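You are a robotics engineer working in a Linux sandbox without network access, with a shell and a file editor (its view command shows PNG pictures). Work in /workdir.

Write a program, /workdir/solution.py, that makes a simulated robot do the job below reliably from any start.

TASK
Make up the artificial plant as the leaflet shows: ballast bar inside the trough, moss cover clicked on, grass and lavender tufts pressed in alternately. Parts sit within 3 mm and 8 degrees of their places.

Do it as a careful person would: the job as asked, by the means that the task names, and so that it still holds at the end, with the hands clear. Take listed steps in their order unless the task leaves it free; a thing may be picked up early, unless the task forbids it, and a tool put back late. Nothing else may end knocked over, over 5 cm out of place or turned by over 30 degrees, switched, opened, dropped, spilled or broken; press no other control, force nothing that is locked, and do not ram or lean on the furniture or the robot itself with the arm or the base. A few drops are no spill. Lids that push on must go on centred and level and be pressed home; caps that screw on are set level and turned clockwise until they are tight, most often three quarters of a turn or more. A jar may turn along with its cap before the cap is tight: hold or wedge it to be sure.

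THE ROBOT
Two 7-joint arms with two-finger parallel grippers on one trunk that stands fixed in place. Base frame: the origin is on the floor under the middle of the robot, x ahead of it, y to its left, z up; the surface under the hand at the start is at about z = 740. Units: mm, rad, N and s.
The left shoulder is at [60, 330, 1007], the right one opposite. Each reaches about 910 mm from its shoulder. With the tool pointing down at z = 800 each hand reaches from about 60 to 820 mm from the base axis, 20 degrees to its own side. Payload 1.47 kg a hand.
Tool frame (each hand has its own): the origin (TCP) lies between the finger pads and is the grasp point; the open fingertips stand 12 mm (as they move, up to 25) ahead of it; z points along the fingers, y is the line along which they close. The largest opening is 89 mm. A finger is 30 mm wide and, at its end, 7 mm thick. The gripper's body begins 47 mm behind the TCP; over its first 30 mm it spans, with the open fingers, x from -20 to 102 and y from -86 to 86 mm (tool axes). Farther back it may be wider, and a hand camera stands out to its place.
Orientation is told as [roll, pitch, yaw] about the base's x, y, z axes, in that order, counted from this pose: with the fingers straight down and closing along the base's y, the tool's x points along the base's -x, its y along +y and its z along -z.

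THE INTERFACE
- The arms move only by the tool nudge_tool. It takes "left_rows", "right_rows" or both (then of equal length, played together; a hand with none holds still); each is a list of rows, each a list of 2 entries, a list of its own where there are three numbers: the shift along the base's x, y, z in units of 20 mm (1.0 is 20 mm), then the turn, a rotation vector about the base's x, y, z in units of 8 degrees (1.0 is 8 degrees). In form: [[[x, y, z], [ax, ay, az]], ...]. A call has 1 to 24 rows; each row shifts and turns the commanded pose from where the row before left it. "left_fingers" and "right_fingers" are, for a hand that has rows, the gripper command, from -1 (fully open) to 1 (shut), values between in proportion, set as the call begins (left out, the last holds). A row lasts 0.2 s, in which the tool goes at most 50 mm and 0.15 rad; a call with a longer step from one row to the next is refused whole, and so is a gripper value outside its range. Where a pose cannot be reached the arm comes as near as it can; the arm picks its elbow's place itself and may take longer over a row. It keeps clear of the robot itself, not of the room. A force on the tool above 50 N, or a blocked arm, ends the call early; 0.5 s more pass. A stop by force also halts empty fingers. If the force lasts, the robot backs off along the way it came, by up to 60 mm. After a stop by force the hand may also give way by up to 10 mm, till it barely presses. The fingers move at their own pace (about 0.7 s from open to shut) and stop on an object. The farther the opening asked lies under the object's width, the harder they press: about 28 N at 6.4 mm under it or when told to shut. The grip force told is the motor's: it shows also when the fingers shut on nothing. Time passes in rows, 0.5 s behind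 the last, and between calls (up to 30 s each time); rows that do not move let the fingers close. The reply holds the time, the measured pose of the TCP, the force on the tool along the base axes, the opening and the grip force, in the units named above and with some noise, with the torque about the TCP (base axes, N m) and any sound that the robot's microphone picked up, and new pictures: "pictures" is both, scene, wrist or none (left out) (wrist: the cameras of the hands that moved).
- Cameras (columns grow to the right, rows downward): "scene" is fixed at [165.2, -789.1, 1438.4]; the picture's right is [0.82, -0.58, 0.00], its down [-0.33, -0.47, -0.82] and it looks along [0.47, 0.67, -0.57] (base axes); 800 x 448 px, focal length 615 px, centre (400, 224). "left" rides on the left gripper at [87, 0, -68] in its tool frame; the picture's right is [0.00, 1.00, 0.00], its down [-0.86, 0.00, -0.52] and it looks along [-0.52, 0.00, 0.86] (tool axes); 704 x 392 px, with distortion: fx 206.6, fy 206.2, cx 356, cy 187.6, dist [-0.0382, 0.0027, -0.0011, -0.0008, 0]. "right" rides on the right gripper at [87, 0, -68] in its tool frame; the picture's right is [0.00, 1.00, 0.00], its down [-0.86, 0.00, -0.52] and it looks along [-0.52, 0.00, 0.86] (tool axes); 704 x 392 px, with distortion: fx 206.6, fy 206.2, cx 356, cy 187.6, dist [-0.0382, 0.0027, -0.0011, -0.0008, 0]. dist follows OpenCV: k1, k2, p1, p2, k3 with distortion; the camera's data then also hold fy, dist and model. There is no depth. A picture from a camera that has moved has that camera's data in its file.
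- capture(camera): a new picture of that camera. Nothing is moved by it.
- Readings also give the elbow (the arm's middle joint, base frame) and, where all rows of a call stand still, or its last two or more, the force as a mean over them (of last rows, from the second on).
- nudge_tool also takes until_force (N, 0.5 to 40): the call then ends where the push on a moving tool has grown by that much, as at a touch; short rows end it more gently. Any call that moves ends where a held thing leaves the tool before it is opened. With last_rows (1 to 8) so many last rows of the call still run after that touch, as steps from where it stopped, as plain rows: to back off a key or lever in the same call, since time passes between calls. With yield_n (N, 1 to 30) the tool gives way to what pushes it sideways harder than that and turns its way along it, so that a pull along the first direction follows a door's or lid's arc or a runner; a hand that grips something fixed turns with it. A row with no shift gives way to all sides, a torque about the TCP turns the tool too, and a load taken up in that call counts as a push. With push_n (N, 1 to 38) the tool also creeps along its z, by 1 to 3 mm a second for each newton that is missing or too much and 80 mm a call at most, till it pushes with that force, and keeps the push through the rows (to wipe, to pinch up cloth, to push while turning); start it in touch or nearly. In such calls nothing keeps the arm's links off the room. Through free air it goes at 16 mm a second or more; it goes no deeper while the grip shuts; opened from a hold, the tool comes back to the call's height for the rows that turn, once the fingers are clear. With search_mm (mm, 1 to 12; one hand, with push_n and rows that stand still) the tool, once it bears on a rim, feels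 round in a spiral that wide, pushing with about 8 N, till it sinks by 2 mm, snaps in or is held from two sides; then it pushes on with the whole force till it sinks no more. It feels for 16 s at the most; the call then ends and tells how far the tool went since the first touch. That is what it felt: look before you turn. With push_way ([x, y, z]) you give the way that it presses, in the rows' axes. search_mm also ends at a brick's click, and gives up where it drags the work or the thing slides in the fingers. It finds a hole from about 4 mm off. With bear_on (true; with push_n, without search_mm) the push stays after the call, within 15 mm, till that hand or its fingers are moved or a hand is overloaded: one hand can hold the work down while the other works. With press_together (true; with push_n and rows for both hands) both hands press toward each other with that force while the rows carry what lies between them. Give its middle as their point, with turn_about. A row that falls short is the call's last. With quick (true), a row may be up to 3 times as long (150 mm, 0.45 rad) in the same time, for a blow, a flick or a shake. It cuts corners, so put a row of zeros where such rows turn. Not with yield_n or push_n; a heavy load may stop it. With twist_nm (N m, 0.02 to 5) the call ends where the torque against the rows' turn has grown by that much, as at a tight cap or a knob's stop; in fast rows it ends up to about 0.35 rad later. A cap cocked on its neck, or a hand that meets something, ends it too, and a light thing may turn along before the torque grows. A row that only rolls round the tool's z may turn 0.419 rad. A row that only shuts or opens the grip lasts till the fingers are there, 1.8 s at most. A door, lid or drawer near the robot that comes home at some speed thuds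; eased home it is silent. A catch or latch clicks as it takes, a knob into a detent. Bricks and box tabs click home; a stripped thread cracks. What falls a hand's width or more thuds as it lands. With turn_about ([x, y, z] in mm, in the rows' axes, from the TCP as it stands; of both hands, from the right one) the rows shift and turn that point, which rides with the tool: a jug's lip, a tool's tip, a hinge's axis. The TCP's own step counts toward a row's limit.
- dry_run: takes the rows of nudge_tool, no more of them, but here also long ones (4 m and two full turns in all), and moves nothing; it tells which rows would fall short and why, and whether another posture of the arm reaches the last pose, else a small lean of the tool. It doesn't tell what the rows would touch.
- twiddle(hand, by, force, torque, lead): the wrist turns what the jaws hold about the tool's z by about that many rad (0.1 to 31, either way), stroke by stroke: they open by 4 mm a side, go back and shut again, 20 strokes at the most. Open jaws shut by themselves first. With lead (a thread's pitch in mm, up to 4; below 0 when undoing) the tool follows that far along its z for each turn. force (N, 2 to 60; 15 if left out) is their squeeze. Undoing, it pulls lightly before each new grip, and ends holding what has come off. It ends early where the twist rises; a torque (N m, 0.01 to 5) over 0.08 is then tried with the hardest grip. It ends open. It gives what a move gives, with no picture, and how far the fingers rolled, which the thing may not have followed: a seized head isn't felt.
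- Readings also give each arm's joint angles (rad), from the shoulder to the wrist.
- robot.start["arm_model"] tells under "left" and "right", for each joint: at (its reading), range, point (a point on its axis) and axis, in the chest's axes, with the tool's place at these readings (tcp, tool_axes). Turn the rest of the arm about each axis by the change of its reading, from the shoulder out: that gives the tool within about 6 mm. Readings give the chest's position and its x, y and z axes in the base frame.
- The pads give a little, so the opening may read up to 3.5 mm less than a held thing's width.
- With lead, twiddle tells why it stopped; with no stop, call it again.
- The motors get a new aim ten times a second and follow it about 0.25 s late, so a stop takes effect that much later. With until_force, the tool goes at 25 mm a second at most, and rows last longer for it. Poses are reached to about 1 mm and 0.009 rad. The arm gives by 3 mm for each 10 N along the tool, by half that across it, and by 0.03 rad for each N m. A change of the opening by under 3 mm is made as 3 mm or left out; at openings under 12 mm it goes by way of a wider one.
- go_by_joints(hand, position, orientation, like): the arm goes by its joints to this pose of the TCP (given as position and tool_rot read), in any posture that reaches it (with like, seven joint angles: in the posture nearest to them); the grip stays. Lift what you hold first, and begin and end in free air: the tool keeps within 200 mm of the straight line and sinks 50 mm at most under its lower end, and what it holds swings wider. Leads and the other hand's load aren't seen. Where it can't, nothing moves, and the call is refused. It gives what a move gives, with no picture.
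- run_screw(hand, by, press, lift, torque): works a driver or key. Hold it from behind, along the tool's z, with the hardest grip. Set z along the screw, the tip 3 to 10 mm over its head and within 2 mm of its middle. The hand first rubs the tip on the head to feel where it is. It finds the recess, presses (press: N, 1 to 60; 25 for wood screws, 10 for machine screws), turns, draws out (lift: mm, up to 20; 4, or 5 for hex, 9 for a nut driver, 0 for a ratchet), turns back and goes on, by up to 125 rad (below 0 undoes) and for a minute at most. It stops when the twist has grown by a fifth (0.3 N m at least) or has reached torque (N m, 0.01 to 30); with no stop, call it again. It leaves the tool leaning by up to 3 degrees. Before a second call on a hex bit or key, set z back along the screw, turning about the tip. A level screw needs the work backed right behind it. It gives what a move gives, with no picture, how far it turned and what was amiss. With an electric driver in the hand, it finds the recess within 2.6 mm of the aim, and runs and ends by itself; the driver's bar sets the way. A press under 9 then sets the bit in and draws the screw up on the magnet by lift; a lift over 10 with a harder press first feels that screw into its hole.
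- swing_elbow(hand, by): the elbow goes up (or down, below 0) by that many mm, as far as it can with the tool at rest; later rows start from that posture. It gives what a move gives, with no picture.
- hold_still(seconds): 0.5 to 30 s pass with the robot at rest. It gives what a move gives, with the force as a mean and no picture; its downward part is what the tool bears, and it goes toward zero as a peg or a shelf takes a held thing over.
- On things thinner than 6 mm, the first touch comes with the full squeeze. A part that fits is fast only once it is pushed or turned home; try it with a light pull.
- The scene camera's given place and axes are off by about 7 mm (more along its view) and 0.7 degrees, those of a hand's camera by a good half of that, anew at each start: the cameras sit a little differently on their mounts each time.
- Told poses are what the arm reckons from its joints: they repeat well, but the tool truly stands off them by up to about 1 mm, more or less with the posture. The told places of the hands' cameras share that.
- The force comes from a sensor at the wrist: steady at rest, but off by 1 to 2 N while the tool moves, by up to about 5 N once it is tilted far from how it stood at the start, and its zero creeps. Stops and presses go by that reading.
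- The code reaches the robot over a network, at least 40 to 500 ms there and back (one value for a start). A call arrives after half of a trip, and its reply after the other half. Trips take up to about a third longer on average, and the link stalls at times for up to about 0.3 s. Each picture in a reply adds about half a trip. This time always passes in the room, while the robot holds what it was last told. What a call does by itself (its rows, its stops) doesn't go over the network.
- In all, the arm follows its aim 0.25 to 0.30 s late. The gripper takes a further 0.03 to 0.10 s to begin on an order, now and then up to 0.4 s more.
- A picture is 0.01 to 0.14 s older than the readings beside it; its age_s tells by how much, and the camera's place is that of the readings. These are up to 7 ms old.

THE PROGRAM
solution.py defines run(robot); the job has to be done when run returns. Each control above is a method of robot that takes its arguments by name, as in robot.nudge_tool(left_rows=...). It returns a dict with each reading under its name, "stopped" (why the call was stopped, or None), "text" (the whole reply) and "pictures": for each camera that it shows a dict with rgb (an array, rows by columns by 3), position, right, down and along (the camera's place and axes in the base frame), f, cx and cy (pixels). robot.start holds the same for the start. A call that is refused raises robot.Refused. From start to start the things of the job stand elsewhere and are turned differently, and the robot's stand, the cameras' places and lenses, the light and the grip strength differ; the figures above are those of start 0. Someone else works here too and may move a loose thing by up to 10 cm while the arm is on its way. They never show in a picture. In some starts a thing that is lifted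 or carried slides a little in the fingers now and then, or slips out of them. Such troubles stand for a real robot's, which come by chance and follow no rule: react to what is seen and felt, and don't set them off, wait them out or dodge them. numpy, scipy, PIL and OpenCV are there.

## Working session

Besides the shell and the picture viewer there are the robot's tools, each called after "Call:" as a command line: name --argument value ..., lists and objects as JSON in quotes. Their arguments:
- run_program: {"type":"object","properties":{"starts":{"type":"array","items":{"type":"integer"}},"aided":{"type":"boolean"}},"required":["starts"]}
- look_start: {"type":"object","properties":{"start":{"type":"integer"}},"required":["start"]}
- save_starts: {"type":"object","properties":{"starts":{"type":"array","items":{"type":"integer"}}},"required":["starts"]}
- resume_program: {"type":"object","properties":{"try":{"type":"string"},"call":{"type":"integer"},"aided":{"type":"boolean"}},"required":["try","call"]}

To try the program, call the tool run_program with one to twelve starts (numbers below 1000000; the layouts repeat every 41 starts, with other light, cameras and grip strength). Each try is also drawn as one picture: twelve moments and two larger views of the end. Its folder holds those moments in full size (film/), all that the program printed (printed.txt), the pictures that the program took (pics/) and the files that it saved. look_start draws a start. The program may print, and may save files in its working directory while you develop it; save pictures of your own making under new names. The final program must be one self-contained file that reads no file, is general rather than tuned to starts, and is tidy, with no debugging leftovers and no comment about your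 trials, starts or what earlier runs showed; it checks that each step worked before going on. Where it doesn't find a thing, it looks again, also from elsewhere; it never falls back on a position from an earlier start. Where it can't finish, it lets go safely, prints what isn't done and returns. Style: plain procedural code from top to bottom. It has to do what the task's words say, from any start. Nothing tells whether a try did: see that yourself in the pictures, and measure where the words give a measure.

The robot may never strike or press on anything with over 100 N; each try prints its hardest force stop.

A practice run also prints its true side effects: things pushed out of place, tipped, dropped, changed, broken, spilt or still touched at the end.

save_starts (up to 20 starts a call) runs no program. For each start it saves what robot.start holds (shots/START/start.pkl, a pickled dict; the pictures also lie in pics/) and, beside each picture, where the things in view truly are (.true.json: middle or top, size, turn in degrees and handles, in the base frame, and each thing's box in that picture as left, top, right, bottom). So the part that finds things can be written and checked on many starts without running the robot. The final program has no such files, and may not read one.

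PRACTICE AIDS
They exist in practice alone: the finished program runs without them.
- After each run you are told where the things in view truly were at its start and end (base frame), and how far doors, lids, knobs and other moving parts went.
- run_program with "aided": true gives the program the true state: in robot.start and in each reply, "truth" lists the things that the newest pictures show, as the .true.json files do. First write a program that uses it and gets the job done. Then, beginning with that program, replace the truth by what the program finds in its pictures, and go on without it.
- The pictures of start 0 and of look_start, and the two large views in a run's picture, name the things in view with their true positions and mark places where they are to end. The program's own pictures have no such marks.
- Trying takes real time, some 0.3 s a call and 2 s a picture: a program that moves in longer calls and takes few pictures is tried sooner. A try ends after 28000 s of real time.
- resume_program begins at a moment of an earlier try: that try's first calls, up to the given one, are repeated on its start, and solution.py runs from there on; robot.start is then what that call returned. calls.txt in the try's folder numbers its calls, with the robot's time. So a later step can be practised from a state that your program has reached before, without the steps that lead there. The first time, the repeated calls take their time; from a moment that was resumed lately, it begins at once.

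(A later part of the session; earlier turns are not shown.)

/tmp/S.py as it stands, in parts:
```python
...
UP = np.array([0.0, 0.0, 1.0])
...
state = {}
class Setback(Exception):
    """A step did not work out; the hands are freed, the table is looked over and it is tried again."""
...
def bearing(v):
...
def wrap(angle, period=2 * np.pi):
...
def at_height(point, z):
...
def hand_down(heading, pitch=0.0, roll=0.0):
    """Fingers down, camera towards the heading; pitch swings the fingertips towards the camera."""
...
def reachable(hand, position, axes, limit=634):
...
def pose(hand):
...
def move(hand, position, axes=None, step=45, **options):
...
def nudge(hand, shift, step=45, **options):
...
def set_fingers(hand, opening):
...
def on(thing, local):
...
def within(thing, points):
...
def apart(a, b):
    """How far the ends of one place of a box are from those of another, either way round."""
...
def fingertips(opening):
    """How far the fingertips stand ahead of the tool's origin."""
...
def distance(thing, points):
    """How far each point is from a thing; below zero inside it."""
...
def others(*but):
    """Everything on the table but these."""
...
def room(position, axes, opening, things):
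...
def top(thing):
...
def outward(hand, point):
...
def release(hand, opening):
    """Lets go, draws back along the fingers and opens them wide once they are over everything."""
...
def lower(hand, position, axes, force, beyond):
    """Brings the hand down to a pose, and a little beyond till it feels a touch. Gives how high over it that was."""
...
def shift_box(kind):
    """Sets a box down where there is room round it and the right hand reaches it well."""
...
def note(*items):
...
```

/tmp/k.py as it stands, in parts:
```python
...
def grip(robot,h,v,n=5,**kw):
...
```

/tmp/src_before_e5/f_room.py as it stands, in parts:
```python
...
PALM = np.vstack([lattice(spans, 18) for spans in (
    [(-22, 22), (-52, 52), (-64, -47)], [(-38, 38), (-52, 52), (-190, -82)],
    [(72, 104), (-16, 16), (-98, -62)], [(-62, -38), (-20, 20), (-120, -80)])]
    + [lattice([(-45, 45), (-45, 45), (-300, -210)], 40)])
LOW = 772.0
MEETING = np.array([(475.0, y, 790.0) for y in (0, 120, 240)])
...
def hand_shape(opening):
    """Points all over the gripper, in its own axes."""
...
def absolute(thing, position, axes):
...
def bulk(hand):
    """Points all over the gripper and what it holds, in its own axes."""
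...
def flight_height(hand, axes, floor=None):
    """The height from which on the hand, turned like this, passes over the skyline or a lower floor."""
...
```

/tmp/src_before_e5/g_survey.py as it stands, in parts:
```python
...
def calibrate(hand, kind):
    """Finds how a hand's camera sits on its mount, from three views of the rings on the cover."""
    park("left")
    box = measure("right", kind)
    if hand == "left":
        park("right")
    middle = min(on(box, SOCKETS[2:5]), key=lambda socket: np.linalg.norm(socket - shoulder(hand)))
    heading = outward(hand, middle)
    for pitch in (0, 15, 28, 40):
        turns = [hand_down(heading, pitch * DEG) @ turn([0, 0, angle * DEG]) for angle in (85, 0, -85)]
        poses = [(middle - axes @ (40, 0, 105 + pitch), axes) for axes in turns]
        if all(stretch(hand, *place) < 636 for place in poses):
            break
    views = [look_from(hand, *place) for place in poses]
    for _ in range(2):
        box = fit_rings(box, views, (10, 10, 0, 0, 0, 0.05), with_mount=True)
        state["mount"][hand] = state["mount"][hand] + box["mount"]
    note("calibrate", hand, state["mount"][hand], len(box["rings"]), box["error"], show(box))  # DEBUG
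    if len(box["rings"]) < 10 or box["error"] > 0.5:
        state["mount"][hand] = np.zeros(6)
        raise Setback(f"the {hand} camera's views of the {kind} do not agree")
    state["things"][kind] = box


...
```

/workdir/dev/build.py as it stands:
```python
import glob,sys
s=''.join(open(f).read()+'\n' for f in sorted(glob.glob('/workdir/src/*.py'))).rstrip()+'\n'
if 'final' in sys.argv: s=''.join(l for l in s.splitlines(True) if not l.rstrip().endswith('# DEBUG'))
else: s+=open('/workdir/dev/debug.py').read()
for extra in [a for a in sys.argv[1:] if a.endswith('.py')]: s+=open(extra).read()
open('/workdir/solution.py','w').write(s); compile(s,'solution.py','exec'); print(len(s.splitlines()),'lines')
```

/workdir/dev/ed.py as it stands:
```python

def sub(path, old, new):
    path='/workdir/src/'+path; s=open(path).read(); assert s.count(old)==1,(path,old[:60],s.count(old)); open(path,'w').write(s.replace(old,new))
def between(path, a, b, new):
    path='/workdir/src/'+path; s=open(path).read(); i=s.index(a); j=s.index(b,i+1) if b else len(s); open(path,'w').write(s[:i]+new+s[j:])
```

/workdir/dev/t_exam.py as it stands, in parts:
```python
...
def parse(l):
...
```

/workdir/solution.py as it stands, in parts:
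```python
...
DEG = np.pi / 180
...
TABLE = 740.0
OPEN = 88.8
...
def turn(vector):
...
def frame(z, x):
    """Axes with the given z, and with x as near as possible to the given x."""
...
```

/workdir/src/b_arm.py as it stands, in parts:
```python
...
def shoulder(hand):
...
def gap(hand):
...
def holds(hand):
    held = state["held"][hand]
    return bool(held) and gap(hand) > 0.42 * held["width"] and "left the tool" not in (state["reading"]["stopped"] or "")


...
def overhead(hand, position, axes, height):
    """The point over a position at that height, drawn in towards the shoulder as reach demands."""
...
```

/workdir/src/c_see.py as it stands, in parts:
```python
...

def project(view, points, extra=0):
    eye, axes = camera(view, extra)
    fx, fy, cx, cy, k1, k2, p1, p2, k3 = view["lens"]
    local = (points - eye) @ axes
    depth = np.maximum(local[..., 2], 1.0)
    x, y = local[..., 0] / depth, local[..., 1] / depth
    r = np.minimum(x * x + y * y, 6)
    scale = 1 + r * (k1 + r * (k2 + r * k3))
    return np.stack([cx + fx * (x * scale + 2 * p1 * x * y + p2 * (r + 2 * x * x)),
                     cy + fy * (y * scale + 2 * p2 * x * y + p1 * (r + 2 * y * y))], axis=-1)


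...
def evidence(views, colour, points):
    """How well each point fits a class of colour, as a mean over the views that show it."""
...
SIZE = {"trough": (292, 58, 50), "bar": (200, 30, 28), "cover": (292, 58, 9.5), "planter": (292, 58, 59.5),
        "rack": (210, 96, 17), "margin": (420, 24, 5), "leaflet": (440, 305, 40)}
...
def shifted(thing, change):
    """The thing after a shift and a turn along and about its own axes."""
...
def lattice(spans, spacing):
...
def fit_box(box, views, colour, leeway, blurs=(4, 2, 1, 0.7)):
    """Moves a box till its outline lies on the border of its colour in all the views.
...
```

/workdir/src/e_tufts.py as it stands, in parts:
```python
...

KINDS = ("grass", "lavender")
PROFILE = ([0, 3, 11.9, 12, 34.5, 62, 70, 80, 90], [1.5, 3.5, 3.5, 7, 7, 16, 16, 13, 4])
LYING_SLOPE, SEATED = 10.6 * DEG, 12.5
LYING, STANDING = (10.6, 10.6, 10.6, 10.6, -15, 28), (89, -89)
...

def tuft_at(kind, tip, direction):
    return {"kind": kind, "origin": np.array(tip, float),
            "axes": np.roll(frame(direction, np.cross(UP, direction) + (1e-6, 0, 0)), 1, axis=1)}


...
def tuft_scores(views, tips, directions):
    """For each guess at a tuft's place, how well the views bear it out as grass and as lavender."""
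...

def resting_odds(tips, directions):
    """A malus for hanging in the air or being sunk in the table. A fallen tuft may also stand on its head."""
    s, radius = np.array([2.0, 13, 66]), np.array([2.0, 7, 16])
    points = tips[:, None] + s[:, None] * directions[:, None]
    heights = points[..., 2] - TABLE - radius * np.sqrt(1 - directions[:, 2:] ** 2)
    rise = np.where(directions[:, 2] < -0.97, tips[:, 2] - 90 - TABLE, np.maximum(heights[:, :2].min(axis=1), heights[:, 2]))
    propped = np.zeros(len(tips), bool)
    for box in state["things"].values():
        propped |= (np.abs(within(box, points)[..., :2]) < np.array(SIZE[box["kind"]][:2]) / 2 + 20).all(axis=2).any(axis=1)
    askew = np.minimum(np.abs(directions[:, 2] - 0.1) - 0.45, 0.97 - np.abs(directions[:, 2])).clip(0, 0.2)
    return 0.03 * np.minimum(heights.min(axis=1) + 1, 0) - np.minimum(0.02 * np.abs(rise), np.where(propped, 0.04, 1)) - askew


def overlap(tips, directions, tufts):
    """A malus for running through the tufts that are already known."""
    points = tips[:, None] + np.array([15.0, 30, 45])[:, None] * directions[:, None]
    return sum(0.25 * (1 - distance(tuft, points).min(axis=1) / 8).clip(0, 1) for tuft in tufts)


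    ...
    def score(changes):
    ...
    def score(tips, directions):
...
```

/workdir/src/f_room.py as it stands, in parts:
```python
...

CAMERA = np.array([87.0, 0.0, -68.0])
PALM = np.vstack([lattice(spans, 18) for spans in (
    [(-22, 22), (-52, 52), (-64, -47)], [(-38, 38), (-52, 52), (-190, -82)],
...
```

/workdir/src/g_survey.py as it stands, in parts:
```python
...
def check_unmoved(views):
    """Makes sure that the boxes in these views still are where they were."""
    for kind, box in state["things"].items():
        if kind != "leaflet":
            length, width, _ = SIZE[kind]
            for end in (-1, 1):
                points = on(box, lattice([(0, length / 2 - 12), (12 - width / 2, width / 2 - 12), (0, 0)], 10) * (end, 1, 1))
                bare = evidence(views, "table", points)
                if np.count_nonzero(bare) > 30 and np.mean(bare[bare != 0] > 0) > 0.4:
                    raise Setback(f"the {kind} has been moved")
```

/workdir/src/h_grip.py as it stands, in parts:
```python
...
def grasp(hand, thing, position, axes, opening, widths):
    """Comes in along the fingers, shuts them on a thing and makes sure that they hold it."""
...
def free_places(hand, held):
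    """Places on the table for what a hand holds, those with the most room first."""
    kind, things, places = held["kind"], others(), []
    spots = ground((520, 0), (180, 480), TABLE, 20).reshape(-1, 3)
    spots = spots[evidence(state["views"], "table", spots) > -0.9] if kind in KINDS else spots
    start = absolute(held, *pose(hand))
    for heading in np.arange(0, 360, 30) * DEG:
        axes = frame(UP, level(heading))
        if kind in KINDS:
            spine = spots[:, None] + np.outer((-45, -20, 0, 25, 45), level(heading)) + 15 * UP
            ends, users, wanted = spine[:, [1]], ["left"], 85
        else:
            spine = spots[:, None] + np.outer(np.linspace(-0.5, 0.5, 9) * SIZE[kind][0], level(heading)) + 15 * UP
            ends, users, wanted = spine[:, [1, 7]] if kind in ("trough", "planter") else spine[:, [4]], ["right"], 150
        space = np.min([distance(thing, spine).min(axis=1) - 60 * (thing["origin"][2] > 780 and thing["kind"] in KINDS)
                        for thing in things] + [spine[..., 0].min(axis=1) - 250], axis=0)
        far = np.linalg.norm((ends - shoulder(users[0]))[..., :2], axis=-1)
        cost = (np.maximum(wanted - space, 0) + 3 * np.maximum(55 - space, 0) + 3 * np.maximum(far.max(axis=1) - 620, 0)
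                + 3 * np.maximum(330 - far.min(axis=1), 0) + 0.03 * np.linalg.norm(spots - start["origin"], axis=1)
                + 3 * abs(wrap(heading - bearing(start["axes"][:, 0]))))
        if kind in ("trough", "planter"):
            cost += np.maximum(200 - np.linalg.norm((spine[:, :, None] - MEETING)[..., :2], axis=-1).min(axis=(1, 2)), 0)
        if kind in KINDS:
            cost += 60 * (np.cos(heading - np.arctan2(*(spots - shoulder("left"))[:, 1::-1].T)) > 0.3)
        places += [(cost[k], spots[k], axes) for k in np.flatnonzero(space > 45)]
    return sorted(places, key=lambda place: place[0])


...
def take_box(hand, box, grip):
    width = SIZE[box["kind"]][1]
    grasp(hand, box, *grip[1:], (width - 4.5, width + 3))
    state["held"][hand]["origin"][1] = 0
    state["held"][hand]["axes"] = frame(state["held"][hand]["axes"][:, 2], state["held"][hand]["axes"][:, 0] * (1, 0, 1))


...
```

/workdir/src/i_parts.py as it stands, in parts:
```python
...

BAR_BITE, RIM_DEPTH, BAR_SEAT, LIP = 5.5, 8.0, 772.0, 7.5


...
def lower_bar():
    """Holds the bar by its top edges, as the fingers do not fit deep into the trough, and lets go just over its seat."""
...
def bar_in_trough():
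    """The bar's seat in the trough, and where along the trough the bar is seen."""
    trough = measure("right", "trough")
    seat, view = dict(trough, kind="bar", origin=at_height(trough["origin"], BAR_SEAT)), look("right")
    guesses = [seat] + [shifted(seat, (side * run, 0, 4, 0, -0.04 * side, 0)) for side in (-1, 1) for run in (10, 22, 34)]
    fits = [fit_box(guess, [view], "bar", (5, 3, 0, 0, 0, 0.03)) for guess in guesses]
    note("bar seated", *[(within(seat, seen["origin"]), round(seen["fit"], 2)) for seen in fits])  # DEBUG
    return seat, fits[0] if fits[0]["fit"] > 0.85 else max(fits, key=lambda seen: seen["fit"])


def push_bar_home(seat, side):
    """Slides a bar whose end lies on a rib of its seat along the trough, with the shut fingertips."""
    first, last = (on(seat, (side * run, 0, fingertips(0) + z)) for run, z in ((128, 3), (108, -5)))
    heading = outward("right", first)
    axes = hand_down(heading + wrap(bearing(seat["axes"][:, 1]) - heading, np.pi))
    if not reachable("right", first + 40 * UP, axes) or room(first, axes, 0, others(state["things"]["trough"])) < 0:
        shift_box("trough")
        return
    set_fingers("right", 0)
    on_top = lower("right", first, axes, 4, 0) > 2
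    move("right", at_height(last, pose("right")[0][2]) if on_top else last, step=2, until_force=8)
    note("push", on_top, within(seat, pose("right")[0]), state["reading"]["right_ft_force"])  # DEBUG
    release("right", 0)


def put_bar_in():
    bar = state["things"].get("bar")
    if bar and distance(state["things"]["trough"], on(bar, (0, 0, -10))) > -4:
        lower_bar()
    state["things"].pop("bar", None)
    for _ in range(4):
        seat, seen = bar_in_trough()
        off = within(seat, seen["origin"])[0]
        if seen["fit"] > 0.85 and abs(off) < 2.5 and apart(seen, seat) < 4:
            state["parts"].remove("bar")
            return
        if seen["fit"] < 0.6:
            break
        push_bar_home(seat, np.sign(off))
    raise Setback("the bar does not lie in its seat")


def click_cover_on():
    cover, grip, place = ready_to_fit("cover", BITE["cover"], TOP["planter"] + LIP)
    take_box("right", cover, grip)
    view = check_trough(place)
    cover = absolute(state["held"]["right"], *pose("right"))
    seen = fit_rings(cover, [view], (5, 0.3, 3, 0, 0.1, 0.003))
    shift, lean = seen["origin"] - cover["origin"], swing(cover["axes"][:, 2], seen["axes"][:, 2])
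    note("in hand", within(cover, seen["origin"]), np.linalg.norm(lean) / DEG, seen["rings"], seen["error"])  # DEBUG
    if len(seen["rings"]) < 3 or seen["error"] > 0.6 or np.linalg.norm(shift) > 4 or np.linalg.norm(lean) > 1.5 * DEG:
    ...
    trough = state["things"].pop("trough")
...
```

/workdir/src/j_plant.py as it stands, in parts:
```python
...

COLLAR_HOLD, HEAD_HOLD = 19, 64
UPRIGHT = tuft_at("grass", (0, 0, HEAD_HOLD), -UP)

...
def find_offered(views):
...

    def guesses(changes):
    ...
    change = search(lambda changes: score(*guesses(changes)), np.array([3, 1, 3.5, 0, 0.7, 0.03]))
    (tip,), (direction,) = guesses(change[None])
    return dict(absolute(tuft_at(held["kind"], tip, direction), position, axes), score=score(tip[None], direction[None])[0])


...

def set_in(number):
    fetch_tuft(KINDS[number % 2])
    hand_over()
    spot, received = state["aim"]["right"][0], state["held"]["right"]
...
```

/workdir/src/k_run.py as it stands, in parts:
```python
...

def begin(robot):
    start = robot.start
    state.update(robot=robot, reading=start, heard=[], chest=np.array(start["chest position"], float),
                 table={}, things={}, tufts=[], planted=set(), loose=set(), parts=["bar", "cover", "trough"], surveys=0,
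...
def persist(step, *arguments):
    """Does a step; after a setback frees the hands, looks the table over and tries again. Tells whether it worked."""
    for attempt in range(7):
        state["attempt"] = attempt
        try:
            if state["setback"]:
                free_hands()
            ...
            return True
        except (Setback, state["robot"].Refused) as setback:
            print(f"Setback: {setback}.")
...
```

```bash
cd /workdir && grep -v "^[0-9]* box\|rivals" runs/041_start181/notes.txt | sed 's/np.float64//g; s/array//g; s/<leaflet[^>]*>//; s/<[gl] \[[^>]*>//g' | cut -c1-260 | sed -n '8,24p;38,70p'; tail -8 runs/041_start181/calls.txt; grep -B3 -A1 Setback runs/041_start175/notes.txt | cut -c1-200;  grep survey runs/041_start175/notes.txt | cut -c1-120
```

```text
53 measure right <bar [ 645.7 -399.   768. ] h40.2> 1.00 4.23 None None
65 grasp right bar 29.90 [-0.4   0.35 -0.43]
81 STEP put_bar_in () 0
85 measure right <trough [531.  -98.3 790. ] h170.2> 1.00 1.42 None None
86 bar seated (([5.06, 1.51, 0.  ]), (0.62)) (([-0.54,  1.49,  3.62]), (0.61)) (([-11.62,   1.34,   3.58]), (0.55)) (([-18.  ,   1.23,   3.36]), (0.54)) (([25.09,  1.87,  4.6 ]), (1.0)) (([25.16,  1.88,  4.13]), (1.0)) (([25.24,  1.87,  3.65]), (1.0))
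98 push True [108.18   0.29  33.5 ] [-0.1, 0.5, 0.0]
107 measure right <trough [530.7 -98.4 790. ] h170.1> 0.99 0.44 None None
108 bar seated (([7.49, 1.56, 0.  ]), (0.62)) (([-2.64,  1.45,  3.71]), (0.59)) (([-17.57,   1.23,   3.82]), (0.54)) (([-17.65,   1.27,   3.35]), (0.54)) (([25.08,  1.91,  4.6 ]), (1.0)) (([25.13,  1.91,  4.13]), (1.0)) (([25.19,  1.9 ,  3.65]), (1.0))
121 push True [108.32  -0.61  33.2 ] [0.2, 0.5, -0.2]
130 measure right <trough [530.9 -98.4 790. ] h170.1> 0.99 0.17 None None
131 bar seated (([5.11, 1.68, 0.  ]), (0.62)) (([31.25,  2.16,  2.35]), (0.85)) (([-17.9 ,   1.47,   3.84]), (0.54)) (([25.96,  2.07,  1.6 ]), (0.85)) (([24.92,  2.02,  4.6 ]), (1.0)) (([24.96,  2.01,  4.12]), (1.0)) (([25.03,  2.01,  3.64]), (1.0))
143 push True [108.12   0.3   33.6 ] [0.5, 0.5, -0.4]
152 measure right <trough [530.9 -98.5 790. ] h170.1> 1.00 0.16 None None
154 bar seated (([25.  ,  2.03,  0.  ]), (0.85)) (([-8.74,  1.44,  3.95]), (0.57)) (([-18.28,   1.28,   3.85]), (0.54)) (([-28.15,   1.11,   3.77]), (0.5)) (([24.87,  1.96,  4.59]), (1.0)) (([24.91,  1.96,  4.12]), (1.0)) (([24.98,  1.96,  3.64]), (1.0))
166 push True [107.7    0.48  33.6 ] [0.4, 0.8, -0.3]
171 Setback: the bar does not lie in its seat
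204 survey  <bar [503.2 -94.5 768. ] h170.3> <cover [ 507.7 -212.   757. ] h4.9> <trough [529.3 -98.4 790. ] h170.0> <rack [550.5 143.6 757. ] h89.9>       
299 Setback: the bar does not lie in its seat
327 survey  <bar [ 845.3 -708.7  809.1] h-0.8> <cover [ 507.2 -214.3  757. ] h6.9> <trough [530.  -99.8 790. ] h170.0> <rack [549.9 143.2 757. ] h90.1>       
327 STEP put_bar_in () 2
342 Setback: the bar is not where it was
374 survey  <bar [ 502.6 -102.   781.1] h-9.1> <cover [ 507.6 -212.5  757. ] h4.9> <trough [529.8 -99.  790. ] h170.0> <rack [550.  143.4 757. ] h90.0>       
374 STEP put_bar_in () 3
384 measure right <trough [531.  -98.3 790. ] h170.1> 0.99 1.51 None None
385 bar seated (([4.48, 1.92, 0.  ]), (0.62)) (([31.21,  2.35,  2.35]), (0.85)) (([-19.4 ,   1.63,   3.9 ]), (0.54)) (([-29.26,   1.51,   3.81]), (0.5)) (([14.54,  2.1 ,  4.18]), (0.66)) (([24.86,  2.25,  4.11]), (1.0)) (([24.92,  2.25,  3.64]), (1.0))
398 push True [107.63  -0.07  33.4 ] [-0.2, 1.0, -0.4]
407 measure right <trough [531.1 -98.4 790. ] h170.1> 0.99 0.15 None None
408 bar seated (([9.37, 1.63, 0.  ]), (0.64)) (([-4.33,  1.64,  3.77]), (0.59)) (([-17.51,   1.3 ,   3.82]), (0.54)) (([-26.51,   1.13,   3.7 ]), (0.5)) (([24.55,  1.9 ,  4.58]), (1.0)) (([24.68,  1.9 ,  4.11]), (1.0)) (([24.76,  1.88,  3.63]), (1.0))
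420 push True [108.13   0.08  33.3 ] [0.4, 1.4, -0.9]
429 measure right <trough [531.2 -98.3 790. ] h170.1> 1.00 0.13 None None
430 bar seated (([4.27, 1.61, 0.  ]), (0.62)) (([-3.45,  1.58,  3.74]), (0.59)) (([-14.34,   1.44,   3.69]), (0.55)) (([-28.48,   1.23,   3.78]), (0.5)) (([14.7 ,  1.8 ,  4.19]), (0.66)) (([24.56,  1.93,  4.1 ]), (1.0)) (([24.6 ,  1.92,  3.62]), (1.0))
442 push True [108.16  -0.33  33.3 ] [0.2, 0.8, -0.1]
451 measure right <trough [531.2 -98.3 790. ] h170.1> 1.00 0.05 None None
453 bar seated (([4.51, 1.64, 0.  ]), (0.62)) (([-4.46,  1.58,  3.78]), (0.59)) (([25.38,  1.96,  2.1 ]), (0.85)) (([-29.02,   1.21,   3.8 ]), (0.5)) (([24.3 ,  1.97,  4.57]), (1.0)) (([24.41,  1.97,  4.1 ]), (1.0)) (([24.51,  1.96,  3.62]), (1.0))
465 push True [107.72   0.35  33.1 ] [0.3, 1.1, -0.9]
470 Setback: the bar does not lie in its seat
502 survey  <bar [504. -94. 768.] h170.3> <cover [ 507.4 -212.1  757. ] h4.9> <trough [529.6 -98.4 790. ] h170.0> <rack [549.9 143.6 757. ] h89.9>       
502 STEP put_bar_in () 4
511 measure right <trough [531.1 -98.4 790. ] h170.1> 1.00 1.55 None None
512 bar seated (([4.13, 1.71, 0.  ]), (0.62)) (([-8.7 ,  1.54,  3.95]), (0.57)) (([-18.12,   1.42,   3.84]), (0.54)) (([-27.42,   1.27,   3.74]), (0.5)) (([24.26,  2.08,  4.57]), (1.0)) (([24.28,  2.07,  4.09]), (1.0)) (([24.36,  2.07,  3.61]), (1.0))
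524 push True [108.38   0.33  33.3 ] [-0.2, 1.1, -0.8]
533 measure right <trough [531.2 -98.3 790. ] h170.1> 0.99 0.13 None None
535 bar seated (([24.5 ,  2.15,  0.  ]), (0.85)) (([-4.93,  1.7 ,  3.8 ]), (0.59)) (([25.27,  2.2 ,  2.11]), (0.85)) (([-25.  ,   1.4 ,   3.64]), (0.52)) (([24.4 ,  2.11,  4.58]), (1.0)) (([24.45,  2.11,  4.1 ]), (1.0)) (([24.52,  2.11,  3.62]), (1.0))
547 push True [107.45  -0.43  32.9 ] [0.0, 1.3, -0.8]
556 measure right <trough [531.1 -98.6 790. ] h170.1> 1.00 0.28 None None
557 bar seated (([3.78, 1.73, 0.  ]), (0.62)) (([-3.58,  1.65,  3.74]), (0.59)) (([-18.42,   1.45,   3.86]), (0.54)) (([-30.4 ,   1.3 ,   3.86]), (0.5)) (([23.92,  2.01,  4.56]), (1.0)) (([24.01,  2.01,  4.08]), (1.0)) (([24.11,  2.01,  3.6 ]), (1.0))
569 push True [109.11   0.06  33.5 ] [-0.2, 1.3, -0.7]
578 measure right <trough [531.1 -98.5 790. ] h170.0> 0.99 0.15 None None
579 bar seated (([3.78, 1.74, 0.  ]), (0.62)) (([-5.57,  1.59,  3.82]), (0.59)) (([-20.27,   1.35,   3.93]), (0.54)) (([-25.69,   1.29,   3.67]), (0.52)) (([24.04,  2.04,  4.56]), (1.0)) (([24.1 ,  2.04,  4.08]), (1.0)) (([24.19,  2.04,  3.61]), (1.0))
592 push True [107.57   1.04  33.3 ] [-0.4, 1.2, -0.7]
395 668.1 s nudge_tool
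396 669.0 s nudge_tool
397 669.2 s capture
398 671.6 s nudge_tool
399 681.9 s nudge_tool
400 682.8 s nudge_tool
401 683.0 s capture
402 684.7 s nudge_tool
59 box <bar [ 561.7 -327.1  768. ] h8.3> 1.00
59 measure right <bar [ 561.7 -327.1  768. ] h8.3> 1.00 3.23 None None
69 touch [0.83 0.34 3.07]
69 Setback: something is in the way of the fingers at the bar
107 box <bar [ 467.4 -313.2  768. ] h9.8> 0.99
8 STEP survey () 0
26 survey <leaflet [856.5 -65.2 871.7] h93.0> <bar [ 563.6 -325.   768. ] h8.0> <cover [ 529.9 -200.2  757. ] h1.9> <tro
107 survey <leaflet [860.5 -73.2 871.7] h93.0> <bar [ 467.4 -313.2  768. ] h9.8> <cover [ 529.2 -200.1  757. ] h2.0> <tr
```

```bash
cd /workdir && python3 - <<'EOF'
import sys; sys.path.insert(0,'dev')
from ed import *
between('i_parts.py','def push_bar_home(seat, side):','def click_cover_on():','''def push_bar_home(seat, side):
    """Slides a bar whose end lies on a rib of its seat along the trough, with the shut fingertips.

    Where they do not fit in behind its end, they drag it by its top.
    """
    first, last = (on(seat, (side * run, 0, fingertips(0) + z)) for run, z in ((128, 3), (108, -5)))
    heading = outward("right", first)
    axes = hand_down(heading + wrap(bearing(seat["axes"][:, 1]) - heading, np.pi))
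    if not reachable("right", first + 40 * UP, axes) or room(first, axes, 0, others(state["things"]["trough"])) < 0:
        shift_box("trough")
        return
    set_fingers("right", 0)
    if lower("right", first, axes, 4, 0) > 2:
        nudge("right", at_height(last - first, 0), step=1, push_n=8, push_way=[0, 0, -1])
        state["aim"]["right"] = pose("right")
    else:
        move("right", last, step=2, until_force=8)
    note("push", within(seat, pose("right")[0]), state["reading"]["right_ft_force"])  # DEBUG
    release("right", 0)


def put_bar_in():
    bar = state["things"].get("bar")
    if bar and distance(state["things"]["trough"], on(bar, (0, 0, -10))) > -4:
        lower_bar()
    state["things"].pop("bar", None)
    state["parts"] = ["cover", "trough"]
    for _ in range(4):
        seat, seen = bar_in_trough()
        off = within(seat, seen["origin"])[0]
        if seen["fit"] < 0.6:
            state["parts"].insert(0, "bar")
            raise Setback("the bar is not in the trough")
        if seen["fit"] > 0.85 and abs(off) < 2.5 and apart(seen, seat) < 4:
            return
        push_bar_home(seat, np.sign(off))
    raise Setback("the bar does not lie in its seat")


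''')
sub('i_parts.py','''*[(within(seat, seen["origin"]), round(seen["fit"], 2)) for seen in fits])''','''*[f"{within(seat, seen['origin'])} {seen['fit']:.2f}" for seen in (fits[0], max(fits, key=lambda seen: seen["fit"]))])''')
EOF
sed -i 's/^OFFS = .*/OFFS = {(477, 91): 2, (610, -80): -37, (601, -91): 15, (531, -96): -28}/; s/^    trough = measure("right", "trough")$/    persist(measure, "right", "trough")/' dev/x_off.py && python3 dev/build.py dev/x_off.py
```

```text
2046 lines
```

Call:
run_program --starts '[177,181]' --aided true

```text
start 177: the program ran to its end; ended at 135 s after 82 calls; force stops 0; side effects: none; picture: runs/042_start177/film.png
truly, at the start (base frame, mm): plant trough middle [610.0, -80.0, 765.0], turned -90.0 degrees; ballast bar middle [680.0, -451.0, 754.0], turned 174.0 degrees; moss cover middle [546.0, -345.0, 748.0], turned 180.0 degrees; grass tuft middle [421.0, 275.0, 753.0], turned 153.0 degrees; lavender tuft middle [723.0, 17.0, 753.0], turned 74.0 degrees; grass tuft middle [401.0, 10.0, 753.0], turned -172.0 degrees; lavender tuft middle [717.0, -109.0, 753.0], turned 17.0 degrees; grass tuft middle [657.0, 164.0, 753.0], turned 52.0 degrees; lavender tuft middle [536.0, 33.0, 753.0], turned 5.0 degrees; grass tuft middle [410.0, 92.0, 761.0], turned -79.0 degrees; tuft rack middle [475.0, 110.0, 748.0], turned -92.0 degrees
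truly, at the end (base frame, mm): plant trough middle [610.0, -79.0, 765.0], turned -90.0 degrees; ballast bar middle [611.0, -80.0, 758.0], turned 90.0 degrees; moss cover middle [546.0, -345.0, 748.0], turned 180.0 degrees; grass tuft middle [421.0, 275.0, 753.0], turned 153.0 degrees; lavender tuft middle [720.0, 9.0, 753.0], turned 75.0 degrees; grass tuft middle [401.0, 10.0, 753.0], turned -172.0 degrees; lavender tuft middle [717.0, -109.0, 753.0], turned 17.0 degrees; grass tuft middle [657.0, 164.0, 753.0], turned 52.0 degrees; lavender tuft middle [536.0, 33.0, 753.0], turned 5.0 degrees; grass tuft middle [410.0, 92.0, 761.0], turned -79.0 degrees; tuft rack middle [475.0, 110.0, 748.0], turned -92.0 degrees; leaflet middle [908.0, -6.0, 873.0], turned -90.0 degrees
-37 0.3005036066364255
True
[('plant trough', [610.0, -79.0, 765.0], -90.0, 0, [740.0, 790.0]), ('ballast bar', [611.0, -80.0, 758.0], 90.0, 0, [744.0, 772.0])]
['85 bar seated [-2.95  0.74  0.  ] 0.59 [-37.24   0.71   4.13] 1.00\n', '99 push [-110.8    -1.91   32.8 ] [-0.5, -3.7, 7.4]\n', '110 bar seated [-20.15  -0.31   0.  ] 0.85 [-20.15  -0.21   4.41] 1.00\n', '122 push [-107.51    0.68   19.9 ] [-0.2, 0.8, -0.3]\n', '132 bar seated [-0.62 -0.71  0.  ] 1.00 [-0.62 -0.71  0.  ] 1.00\n']

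start 181: the program ran to its end; ended at 155 s after 94 calls; force stops 0; side effects: none; picture: runs/042_start181/film.png
truly, at the start (base frame, mm): plant trough middle [531.0, -96.0, 765.0], turned -10.0 degrees; ballast bar middle [645.0, -397.0, 754.0], turned 40.0 degrees; moss cover middle [507.0, -210.0, 748.0], turned -175.0 degrees; grass tuft middle [504.0, 303.0, 753.0], turned 111.0 degrees; lavender tuft middle [759.0, 209.0, 753.0], turned -83.0 degrees; grass tuft middle [682.0, 10.0, 753.0], turned -103.0 degrees; lavender tuft middle [322.0, 77.0, 753.0], turned 115.0 degrees; grass tuft middle [672.0, 86.0, 753.0], turned 73.0 degrees; lavender tuft middle [342.0, 134.0, 753.0], turned 148.0 degrees; grass tuft middle [669.0, 186.0, 753.0], turned -169.0 degrees; tuft rack middle [550.0, 145.0, 748.0], turned -90.0 degrees
truly, at the end (base frame, mm): plant trough middle [531.0, -96.0, 765.0], turned -10.0 degrees; ballast bar middle [530.0, -97.0, 758.0], turned -10.0 degrees; moss cover middle [507.0, -210.0, 748.0], turned -175.0 degrees; grass tuft middle [504.0, 303.0, 753.0], turned 111.0 degrees; lavender tuft middle [759.0, 209.0, 753.0], turned -83.0 degrees; grass tuft middle [682.0, 10.0, 753.0], turned -103.0 degrees; lavender tuft middle [322.0, 77.0, 753.0], turned 115.0 degrees; grass tuft middle [672.0, 86.0, 753.0], turned 73.0 degrees; lavender tuft middle [342.0, 134.0, 753.0], turned 148.0 degrees; grass tuft middle [669.0, 186.0, 753.0], turned -169.0 degrees; tuft rack middle [550.0, 145.0, 748.0], turned -90.0 degrees; leaflet middle [854.0, -124.0, 873.0], turned -89.0 degrees
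truly, parts that move: light switch rocker turns from -7 (shut) to 7 (open) degrees: 7 at the start, 7 to 7 on the way, 7 at the end
-28 0.7000673814656011
True
[('plant trough', [531.0, -96.0, 765.0], -10.0, 0, [740.0, 790.0]), ('ballast bar', [530.0, -97.0, 758.0], -10.0, 0, [744.0, 772.0])]
['82 bar seated [5.56 0.73 0.  ] 0.62 [25.22  1.36  4.61] 1.00\n', '96 push [106.75  -0.85  32.2 ] [-1.4, 0.8, 7.3]\n', '106 bar seated [6.95 2.37 0.  ] 0.90 [6.68 2.46 3.87] 1.00\n', '119 push [115.29  -0.55  24.5 ] [1.4, -0.4, 2.0]\n', '129 bar seated [6.07 2.12 0.  ] 0.85 [7.56 2.22 3.3 ] 1.00\n', '142 push [108.41  -0.33  19.7 ] [0.1, 0.5, -0.2]\n', '152 bar seated [-0.09  0.84  0.  ] 1.00 [-0.09  0.84  0.  ] 1.00\n']
```

```bash
cd /workdir && python3 dev/build.py final && awk 'length>120 {print FILENAME":"FNR": "$0}' src/*.py | grep -v "# DEBUG" ; python3 - <<'EOF'
import ast,re,collections
s=open('/workdir/solution.py').read(); t=ast.parse(s)
names=collections.Counter(n.id for n in ast.walk(t) if isinstance(n,ast.Name) and isinstance(n.ctx,ast.Load))
for n in t.body:
    if isinstance(n,ast.FunctionDef):
        if not names[n.name]: print('unused def',n.name)
        loads={m.id for m in ast.walk(n) if isinstance(m,ast.Name) and isinstance(m.ctx,ast.Load)}
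        for m in ast.walk(n):
            if isinstance(m,ast.Name) and isinstance(m.ctx,ast.Store) and m.id not in loads and m.id!='_': print('unused local',n.name,m.id)
            if isinstance(m,ast.arg) and m.arg not in loads: print('unused arg',n.name,m.arg)
    if isinstance(n,ast.Assign):
        for m in ast.walk(n.targets[0]):
            if isinstance(m,ast.Name) and not names[m.id]: print('unused const',m.id)
print([n.name for n in t.body if isinstance(n,ast.FunctionDef) and not ast.get_docstring(n) and n.end_lineno-n.lineno>7])
for k in 'table slate shade bar cover margin rack green blade bloom trough filled planter'.split(): print(k,s.count(f'"{k}"'),end='; ')
EOF
```

```text
1961 lines
src/b_arm.py:70:     return bool(held) and gap(hand) > 0.42 * held["width"] and "left the tool" not in (state["reading"]["stopped"] or "")
src/e_tufts.py:11: BESIDE = [(s, side * t) for side in (-1, 1) for s, t in ((-6, 2), (2, 8), (7, 8), (15, 11), (20, 11), (25, 11), (30, 11),
src/e_tufts.py:66:     rise = np.where(directions[:, 2] < -0.97, tips[:, 2] - 90 - TABLE, np.maximum(heights[:, :2].min(axis=1), heights[:, 2]))
src/e_tufts.py:69:         propped |= (np.abs(within(box, points)[..., :2]) < np.array(SIZE[box["kind"]][:2]) / 2 + 20).all(axis=2).any(axis=1)
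src/e_tufts.py:71:     return 0.03 * np.minimum(heights.min(axis=1) + 1, 0) - np.minimum(0.02 * np.abs(rise), np.where(propped, 0.04, 1)) - askew
src/e_tufts.py:90:         scores = tuft_scores(views, tips, directions) + resting_odds(tips, directions) - overlap(tips, directions, known)
src/e_tufts.py:189:             start_ray, axis_ray, start_axis = start @ rays, directions @ rays, np.sum(start * directions, axis=1)[:, None]
src/f_room.py:93:     first, last = ((overhead(hand, place, spin, flight_height(hand, spin, floor)), spin) for place, spin in (start, (position, axes)))
src/g_survey.py:98:                 points = on(box, lattice([(0, length / 2 - 12), (12 - width / 2, width / 2 - 12), (0, 0)], 10) * (end, 1, 1))
src/h_grip.py:68:             cost += np.maximum(200 - np.linalg.norm((spine[:, :, None] - MEETING)[..., :2], axis=-1).min(axis=(1, 2)), 0)
src/h_grip.py:95:                         and room(position, spin, min(gap(hand) + 18, OPEN), others()) > 8 and reachable(hand, position, spin)):
src/h_grip.py:115:         state["tufts"].append(tuft_at(held["kind"], at_height(place["origin"], TABLE + 5), axes @ turn([0, -LYING_SLOPE, 0])[:, 0]))
src/h_grip.py:147:     state["held"][hand]["axes"] = frame(state["held"][hand]["axes"][:, 2], state["held"][hand]["axes"][:, 0] * (1, 0, 1))
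src/i_parts.py:14:             if (reachable("right", position + 30 * UP, axes, 622) and abs(wrap(bearing(axes[:, 0]) - outward("right", position))) < 2.5
src/i_parts.py:148:     """Holds the bar by its top edges, as the fingers do not fit deep into the trough, and lets go just over its seat."""
src/i_parts.py:168:     guesses = [seat] + [shifted(seat, (side * run, 0, 4, 0, -0.04 * side, 0)) for side in (-1, 1) for run in (10, 22, 34)]
src/i_parts.py:223:     offsets = np.array([(0, 0, 0), (0, 1.5, 0), (0, -1.5, 0), (2, 0, 0), (-2, 0, 0)] + list(itertools.product((-2, 2), (-1.5, 1.5), (0,))))
src/j_plant.py:98:         path = np.vstack([place + shape @ axes.T for place in np.linspace(first, last, 6)] + [first + 60 * UP + shape @ axes.T])
src/j_plant.py:171:     return dict(held, origin=held["origin"] * (1, 0, 1), axes=np.column_stack([direction, (0, 1, 0), np.cross(direction, (0, 1, 0))]))
src/j_plant.py:195:     return dict(absolute(tuft_at(held["kind"], tip, direction), position, axes), score=score(tip[None], direction[None])[0])
src/j_plant.py:217:         points = np.vstack([position + bulk("left") @ axes.T] + [place + hand_shape(OPEN) @ spin.T for place, spin in takes])
['project', 'put_bar_in', 'click_cover_on', 'set_in', 'begin']
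table 6; slate 4; shade 2; bar 18; cover 15; margin 5; rack 4; green 6; blade 5; bloom 6; trough 21; filled 2; planter 28; 
```

```bash
cd /workdir && cp -r src /tmp/src_before_tidy && python3 - <<'EOF'
import sys; sys.path.insert(0,'dev')
from ed import *
sub('b_arm.py','''    held = state["held"][hand]
    return bool(held) and gap(hand) > 0.42 * held["width"] and "left the tool" not in (state["reading"]["stopped"] or "")''',
'''    held, stopped = state["held"][hand], state["reading"]["stopped"] or ""
    return bool(held) and gap(hand) > 0.42 * held["width"] and "left the tool" not in stopped''')
between('e_tufts.py','BESIDE = ','\n\ndef tuft_at','''BESIDE = [(s, side * t) for side in (-1, 1) for s, t in (
    (-6, 2), (2, 8), (7, 8), (15, 11), (20, 11), (25, 11), (30, 11), (40, 17), (52, 24), (66, 26), (80, 26), (97, 7))]
''')
sub('e_tufts.py','''KINDS = ("grass", "lavender")
PROFILE''','''# PROFILE gives a tuft's radius by the distance from its tip. LYING and STANDING are the slopes to try,
# in degrees. The lists after them are points of its side view: so far from its tip, so far off its axis.
KINDS = ("grass", "lavender")
PROFILE''')
between('e_tufts.py','    rise = np.where(','\n\ndef overlap','''    rise = np.maximum(heights[:, :2].min(axis=1), heights[:, 2])
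    rise = np.where(directions[:, 2] < -0.97, tips[:, 2] - 90 - TABLE, rise)
    propped = np.zeros(len(tips), bool)
    for box in state["things"].values():
        near = np.abs(within(box, points)[..., :2]) < np.array(SIZE[box["kind"]][:2]) / 2 + 20
        propped |= near.all(axis=2).any(axis=1)
    sunk = 0.03 * np.maximum(-1 - heights.min(axis=1), 0)
    afloat = np.minimum(0.02 * np.abs(rise), np.where(propped, 0.04, 1))
    steep = np.minimum(np.abs(directions[:, 2] - 0.1) - 0.45, 0.97 - np.abs(directions[:, 2])).clip(0, 0.2)
    return sunk + afloat + steep
''')
sub('e_tufts.py','def resting_odds(','def unrest(')
sub('e_tufts.py','tuft_scores(views, tips, directions) + resting_odds(tips, directions) - overlap','tuft_scores(views, tips, directions) - unrest(tips, directions) - overlap')
sub('e_tufts.py','''            start_ray, axis_ray, start_axis = start @ rays, directions @ rays, np.sum(start * directions, axis=1)[:, None]
''','''            start_ray, axis_ray = start @ rays, directions @ rays
            start_axis = np.sum(start * directions, axis=1)[:, None]
''')
sub('f_room.py','''    first, last = ((overhead(hand, place, spin, flight_height(hand, spin, floor)), spin) for place, spin in (start, (position, axes)))
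''','''    first, last = ((overhead(hand, place, spin, flight_height(hand, spin, floor)), spin)
                   for place, spin in (start, (position, axes)))
''')
sub('g_survey.py','''            for end in (-1, 1):
                points = on(box, lattice([(0, length / 2 - 12), (12 - width / 2, width / 2 - 12), (0, 0)], 10) * (end, 1, 1))
                bare = evidence(views, "table", points)
''','''            half_top = lattice([(0, length / 2 - 12), (12 - width / 2, width / 2 - 12), (0, 0)], 10)
            for end in (-1, 1):
                bare = evidence(views, "table", on(box, half_top * (end, 1, 1)))
''')
sub('h_grip.py','''            cost += np.maximum(200 - np.linalg.norm((spine[:, :, None] - MEETING)[..., :2], axis=-1).min(axis=(1, 2)), 0)
''','''            to_meeting = np.linalg.norm((spine[:, :, None] - MEETING)[..., :2], axis=-1).min(axis=(1, 2))
            cost += np.maximum(200 - to_meeting, 0)
''')
sub('h_grip.py','''            ends, users, wanted = spine[:, [1]], ["left"], 85''','''            ends, user, wanted = spine[:, [1]], "left", 85''')
sub('h_grip.py','''ends, users, wanted = spine[:, [1, 7]] if kind in ("trough", "planter") else spine[:, [4]], ["right"], 150''','''ends, user, wanted = spine[:, [1, 7] if kind in ("trough", "planter") else [4]], "right", 150''')
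sub('h_grip.py','shoulder(users[0])','shoulder(user)')
sub('h_grip.py','''                        and room(position, spin, min(gap(hand) + 18, OPEN), others()) > 8 and reachable(hand, position, spin)):''',
'''                        and room(position, spin, min(gap(hand) + 18, OPEN), others()) > 8
                        and reachable(hand, position, spin)):''')
sub('h_grip.py','''        state["tufts"].append(tuft_at(held["kind"], at_height(place["origin"], TABLE + 5), axes @ turn([0, -LYING_SLOPE, 0])[:, 0]))
''','''        direction = axes @ turn([0, -LYING_SLOPE, 0])[:, 0]
        state["tufts"].append(tuft_at(held["kind"], at_height(place["origin"], TABLE + 5), direction))
''')
sub('h_grip.py','''    width = SIZE[box["kind"]][1]
    grasp(hand, box, *grip[1:], (width - 4.5, width + 3))
    state["held"][hand]["origin"][1] = 0
    state["held"][hand]["axes"] = frame(state["held"][hand]["axes"][:, 2], state["held"][hand]["axes"][:, 0] * (1, 0, 1))
''','''    """Grasps a box, which the fingers square up between them."""
    width = SIZE[box["kind"]][1]
    grasp(hand, box, *grip[1:], (width - 4.5, width + 3))
    held = state["held"][hand]
    held.update(origin=held["origin"] * (1, 0, 1), axes=frame(held["axes"][:, 2], held["axes"][:, 0] * (1, 0, 1)))
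''')
sub('i_parts.py','''            if (reachable("right", position + 30 * UP, axes, 622) and abs(wrap(bearing(axes[:, 0]) - outward("right", position))) < 2.5
''','''            if (reachable("right", position + 30 * UP, axes, 622)
                    and abs(wrap(bearing(axes[:, 0]) - outward("right", position))) < 2.5
''')
sub('i_parts.py','''"""Holds the bar by its top edges, as the fingers do not fit deep into the trough, and lets go just over its seat."""''','''"""Holds the bar by its top edges, as the fingers do not fit deep into the trough, and lets go over its seat."""''')
sub('i_parts.py','''    guesses = [seat] + [shifted(seat, (side * run, 0, 4, 0, -0.04 * side, 0)) for side in (-1, 1) for run in (10, 22, 34)]
    fits = [fit_box(guess, [view], "bar", (5, 3, 0, 0, 0, 0.03)) for guess in guesses]
''','''    on_rib = [shifted(seat, (side * run, 0, 4, 0, -0.04 * side, 0)) for side in (-1, 1) for run in (10, 22, 34)]
    fits = [fit_box(guess, [view], "bar", (5, 3, 0, 0, 0, 0.03)) for guess in [seat] + on_rib]
''')
sub('i_parts.py','''    offsets = np.array([(0, 0, 0), (0, 1.5, 0), (0, -1.5, 0), (2, 0, 0), (-2, 0, 0)] + list(itertools.product((-2, 2), (-1.5, 1.5), (0,))))
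''','''    offsets = np.array([(x, y, 0) for x in (0, 2, -2) for y in (0, 1.5, -1.5)])
''')
sub('i_parts.py','''BAR_BITE, RIM_DEPTH, BAR_SEAT, LIP = 5.5, 8.0, 772.0, 7.5
''','''BAR_BITE = 5.5  # how far the fingertips reach down the bar's sides
RIM_DEPTH = 8.0  # how deep they fit into the trough while they hold it
BAR_SEAT = 772.0  # the height of the seated bar's top
LIP = 7.5  # how deep the cover's lip goes into the trough
''')
sub('i_parts.py','''def put_bar_in():
''','''def put_bar_in():
    """The leaflet's first step. It is done once the bar is seen in its seat."""
''')
sub('i_parts.py','''def click_cover_on():
''','''def click_cover_on():
    """The leaflet's second step. It is done once the cover has snapped, or is felt to be fast."""
''')
sub('j_plant.py','''        path = np.vstack([place + shape @ axes.T for place in np.linspace(first, last, 6)] + [first + 60 * UP + shape @ axes.T])
''','''        path = np.vstack([place + shape @ axes.T for place in [first + 60 * UP, *np.linspace(first, last, 6)]])
''')
sub('j_plant.py','''    return dict(held, origin=held["origin"] * (1, 0, 1), axes=np.column_stack([direction, (0, 1, 0), np.cross(direction, (0, 1, 0))]))
''','''    axes = np.column_stack([direction, (0, 1, 0), np.cross(direction, (0, 1, 0))])
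    return dict(held, origin=held["origin"] * (1, 0, 1), axes=axes)
''')
sub('j_plant.py','''    (tip,), (direction,) = guesses(change[None])
    return dict(absolute(tuft_at(held["kind"], tip, direction), position, axes), score=score(tip[None], direction[None])[0])
''','''    tips, directions = guesses(change[None])
    tuft = dict(tuft_at(held["kind"], tips[0], directions[0]), score=score(tips, directions)[0])
    return absolute(tuft, position, axes)
''')
sub('j_plant.py','''        points = np.vstack([position + bulk("left") @ axes.T] + [place + hand_shape(OPEN) @ spin.T for place, spin in takes])
''','''        points = np.vstack([position + bulk("left") @ axes.T]
                           + [place + hand_shape(OPEN) @ spin.T for place, spin in takes])
''')
sub('j_plant.py','''def set_in(number):
''','''def set_in(number):
    """Brings a tuft of the right kind from the table into a socket."""
''')
sub('j_plant.py','''COLLAR_HOLD, HEAD_HOLD = 19, 64
''','''# How far from its tip a tuft is held, and how one that stands upright sits in a hand that points down.
COLLAR_HOLD, HEAD_HOLD = 19, 64
''')
sub('c_see.py','''def project(view, points, extra=0):
''','''def project(view, points, extra=0):
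    """Where the points are in the picture, as column and row."""
''')
sub('f_room.py','''CAMERA = np.array([87.0, 0.0, -68.0])
''','''# CAMERA and PALM are in the tool's axes. LOW is a height that clears what lies flat on the table.
# MEETING is the stretch of the table over which the hands pass tufts to each other.
CAMERA = np.array([87.0, 0.0, -68.0])
''')
sub('k_run.py','''def begin(robot):
''','''def begin(robot):
    """Sets up what the program keeps track of: the robot, the things on the table and the steps that are done."""
''')
EOF
python3 dev/build.py final && awk 'length>120 {print FILENAME":"FNR": "$0}' solution.py; diff -r /tmp/src_before_tidy src | grep -c '^[<>]'; python3 dev/build.py; python3 dev/t_exam2.py | grep "new" | cut -c1-150 | awk 'NR%3==0'
```

```text
1988 lines
93
2050 lines
   new ['<g [767.6 172.3 752.2] h54 s10 q0.61>', '<l [725.7 254.5 769. ] h2 s-8 q0.44>'] 0.2
   new ['<l [711.2 182.  751.8] h127 s9 q0.60>', '<l [679.8 377.8 752. ] h-74 s9 q0.44>', '<g [650.7 270.7 758.8] h37 s16 q0.36>', '<g [668.4 343.1 77
   new ['<l [564.3  -7.  752.5] h179 s9 q0.55>', '<g [498.6 -22.  751.8] h-32 s10 q0.58>', '<g [ 556.8 -158.8  825.5] h87 s32 q0.10>'] 0.4
   new ['<l [589.6  24.4 751.2] h149 s8 q0.68>', '<g [527.2  69.5 752.3] h-88 s11 q0.59>'] 0.2
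```

```bash
cd /workdir && python3 - <<'EOF'
import sys; sys.path.insert(0,'dev')
from ed import *
sub('g_survey.py','''    heading = outward(hand, middle)
''','''    heading = outward(hand, middle) + (0, 15, -15)[state["attempt"] % 3] * DEG
''')
sub('k_run.py','''    """Does a step; after a setback frees the hands, looks the table over and tries again. Tells whether it worked."""
''','''    """Does a step; after a setback frees the hands, looks the table over and tries again. Tells whether it worked.

    A refused call counts as a setback, and so does a fit that has nothing to go by (ValueError).
    """
''')
sub('k_run.py','except (Setback, state["robot"].Refused) as setback:','except (Setback, state["robot"].Refused, ValueError) as setback:')
EOF
python3 dev/build.py final && cp solution.py dev/cand_043.py && python3 dev/build.py
```

```text
1991 lines
2053 lines
```

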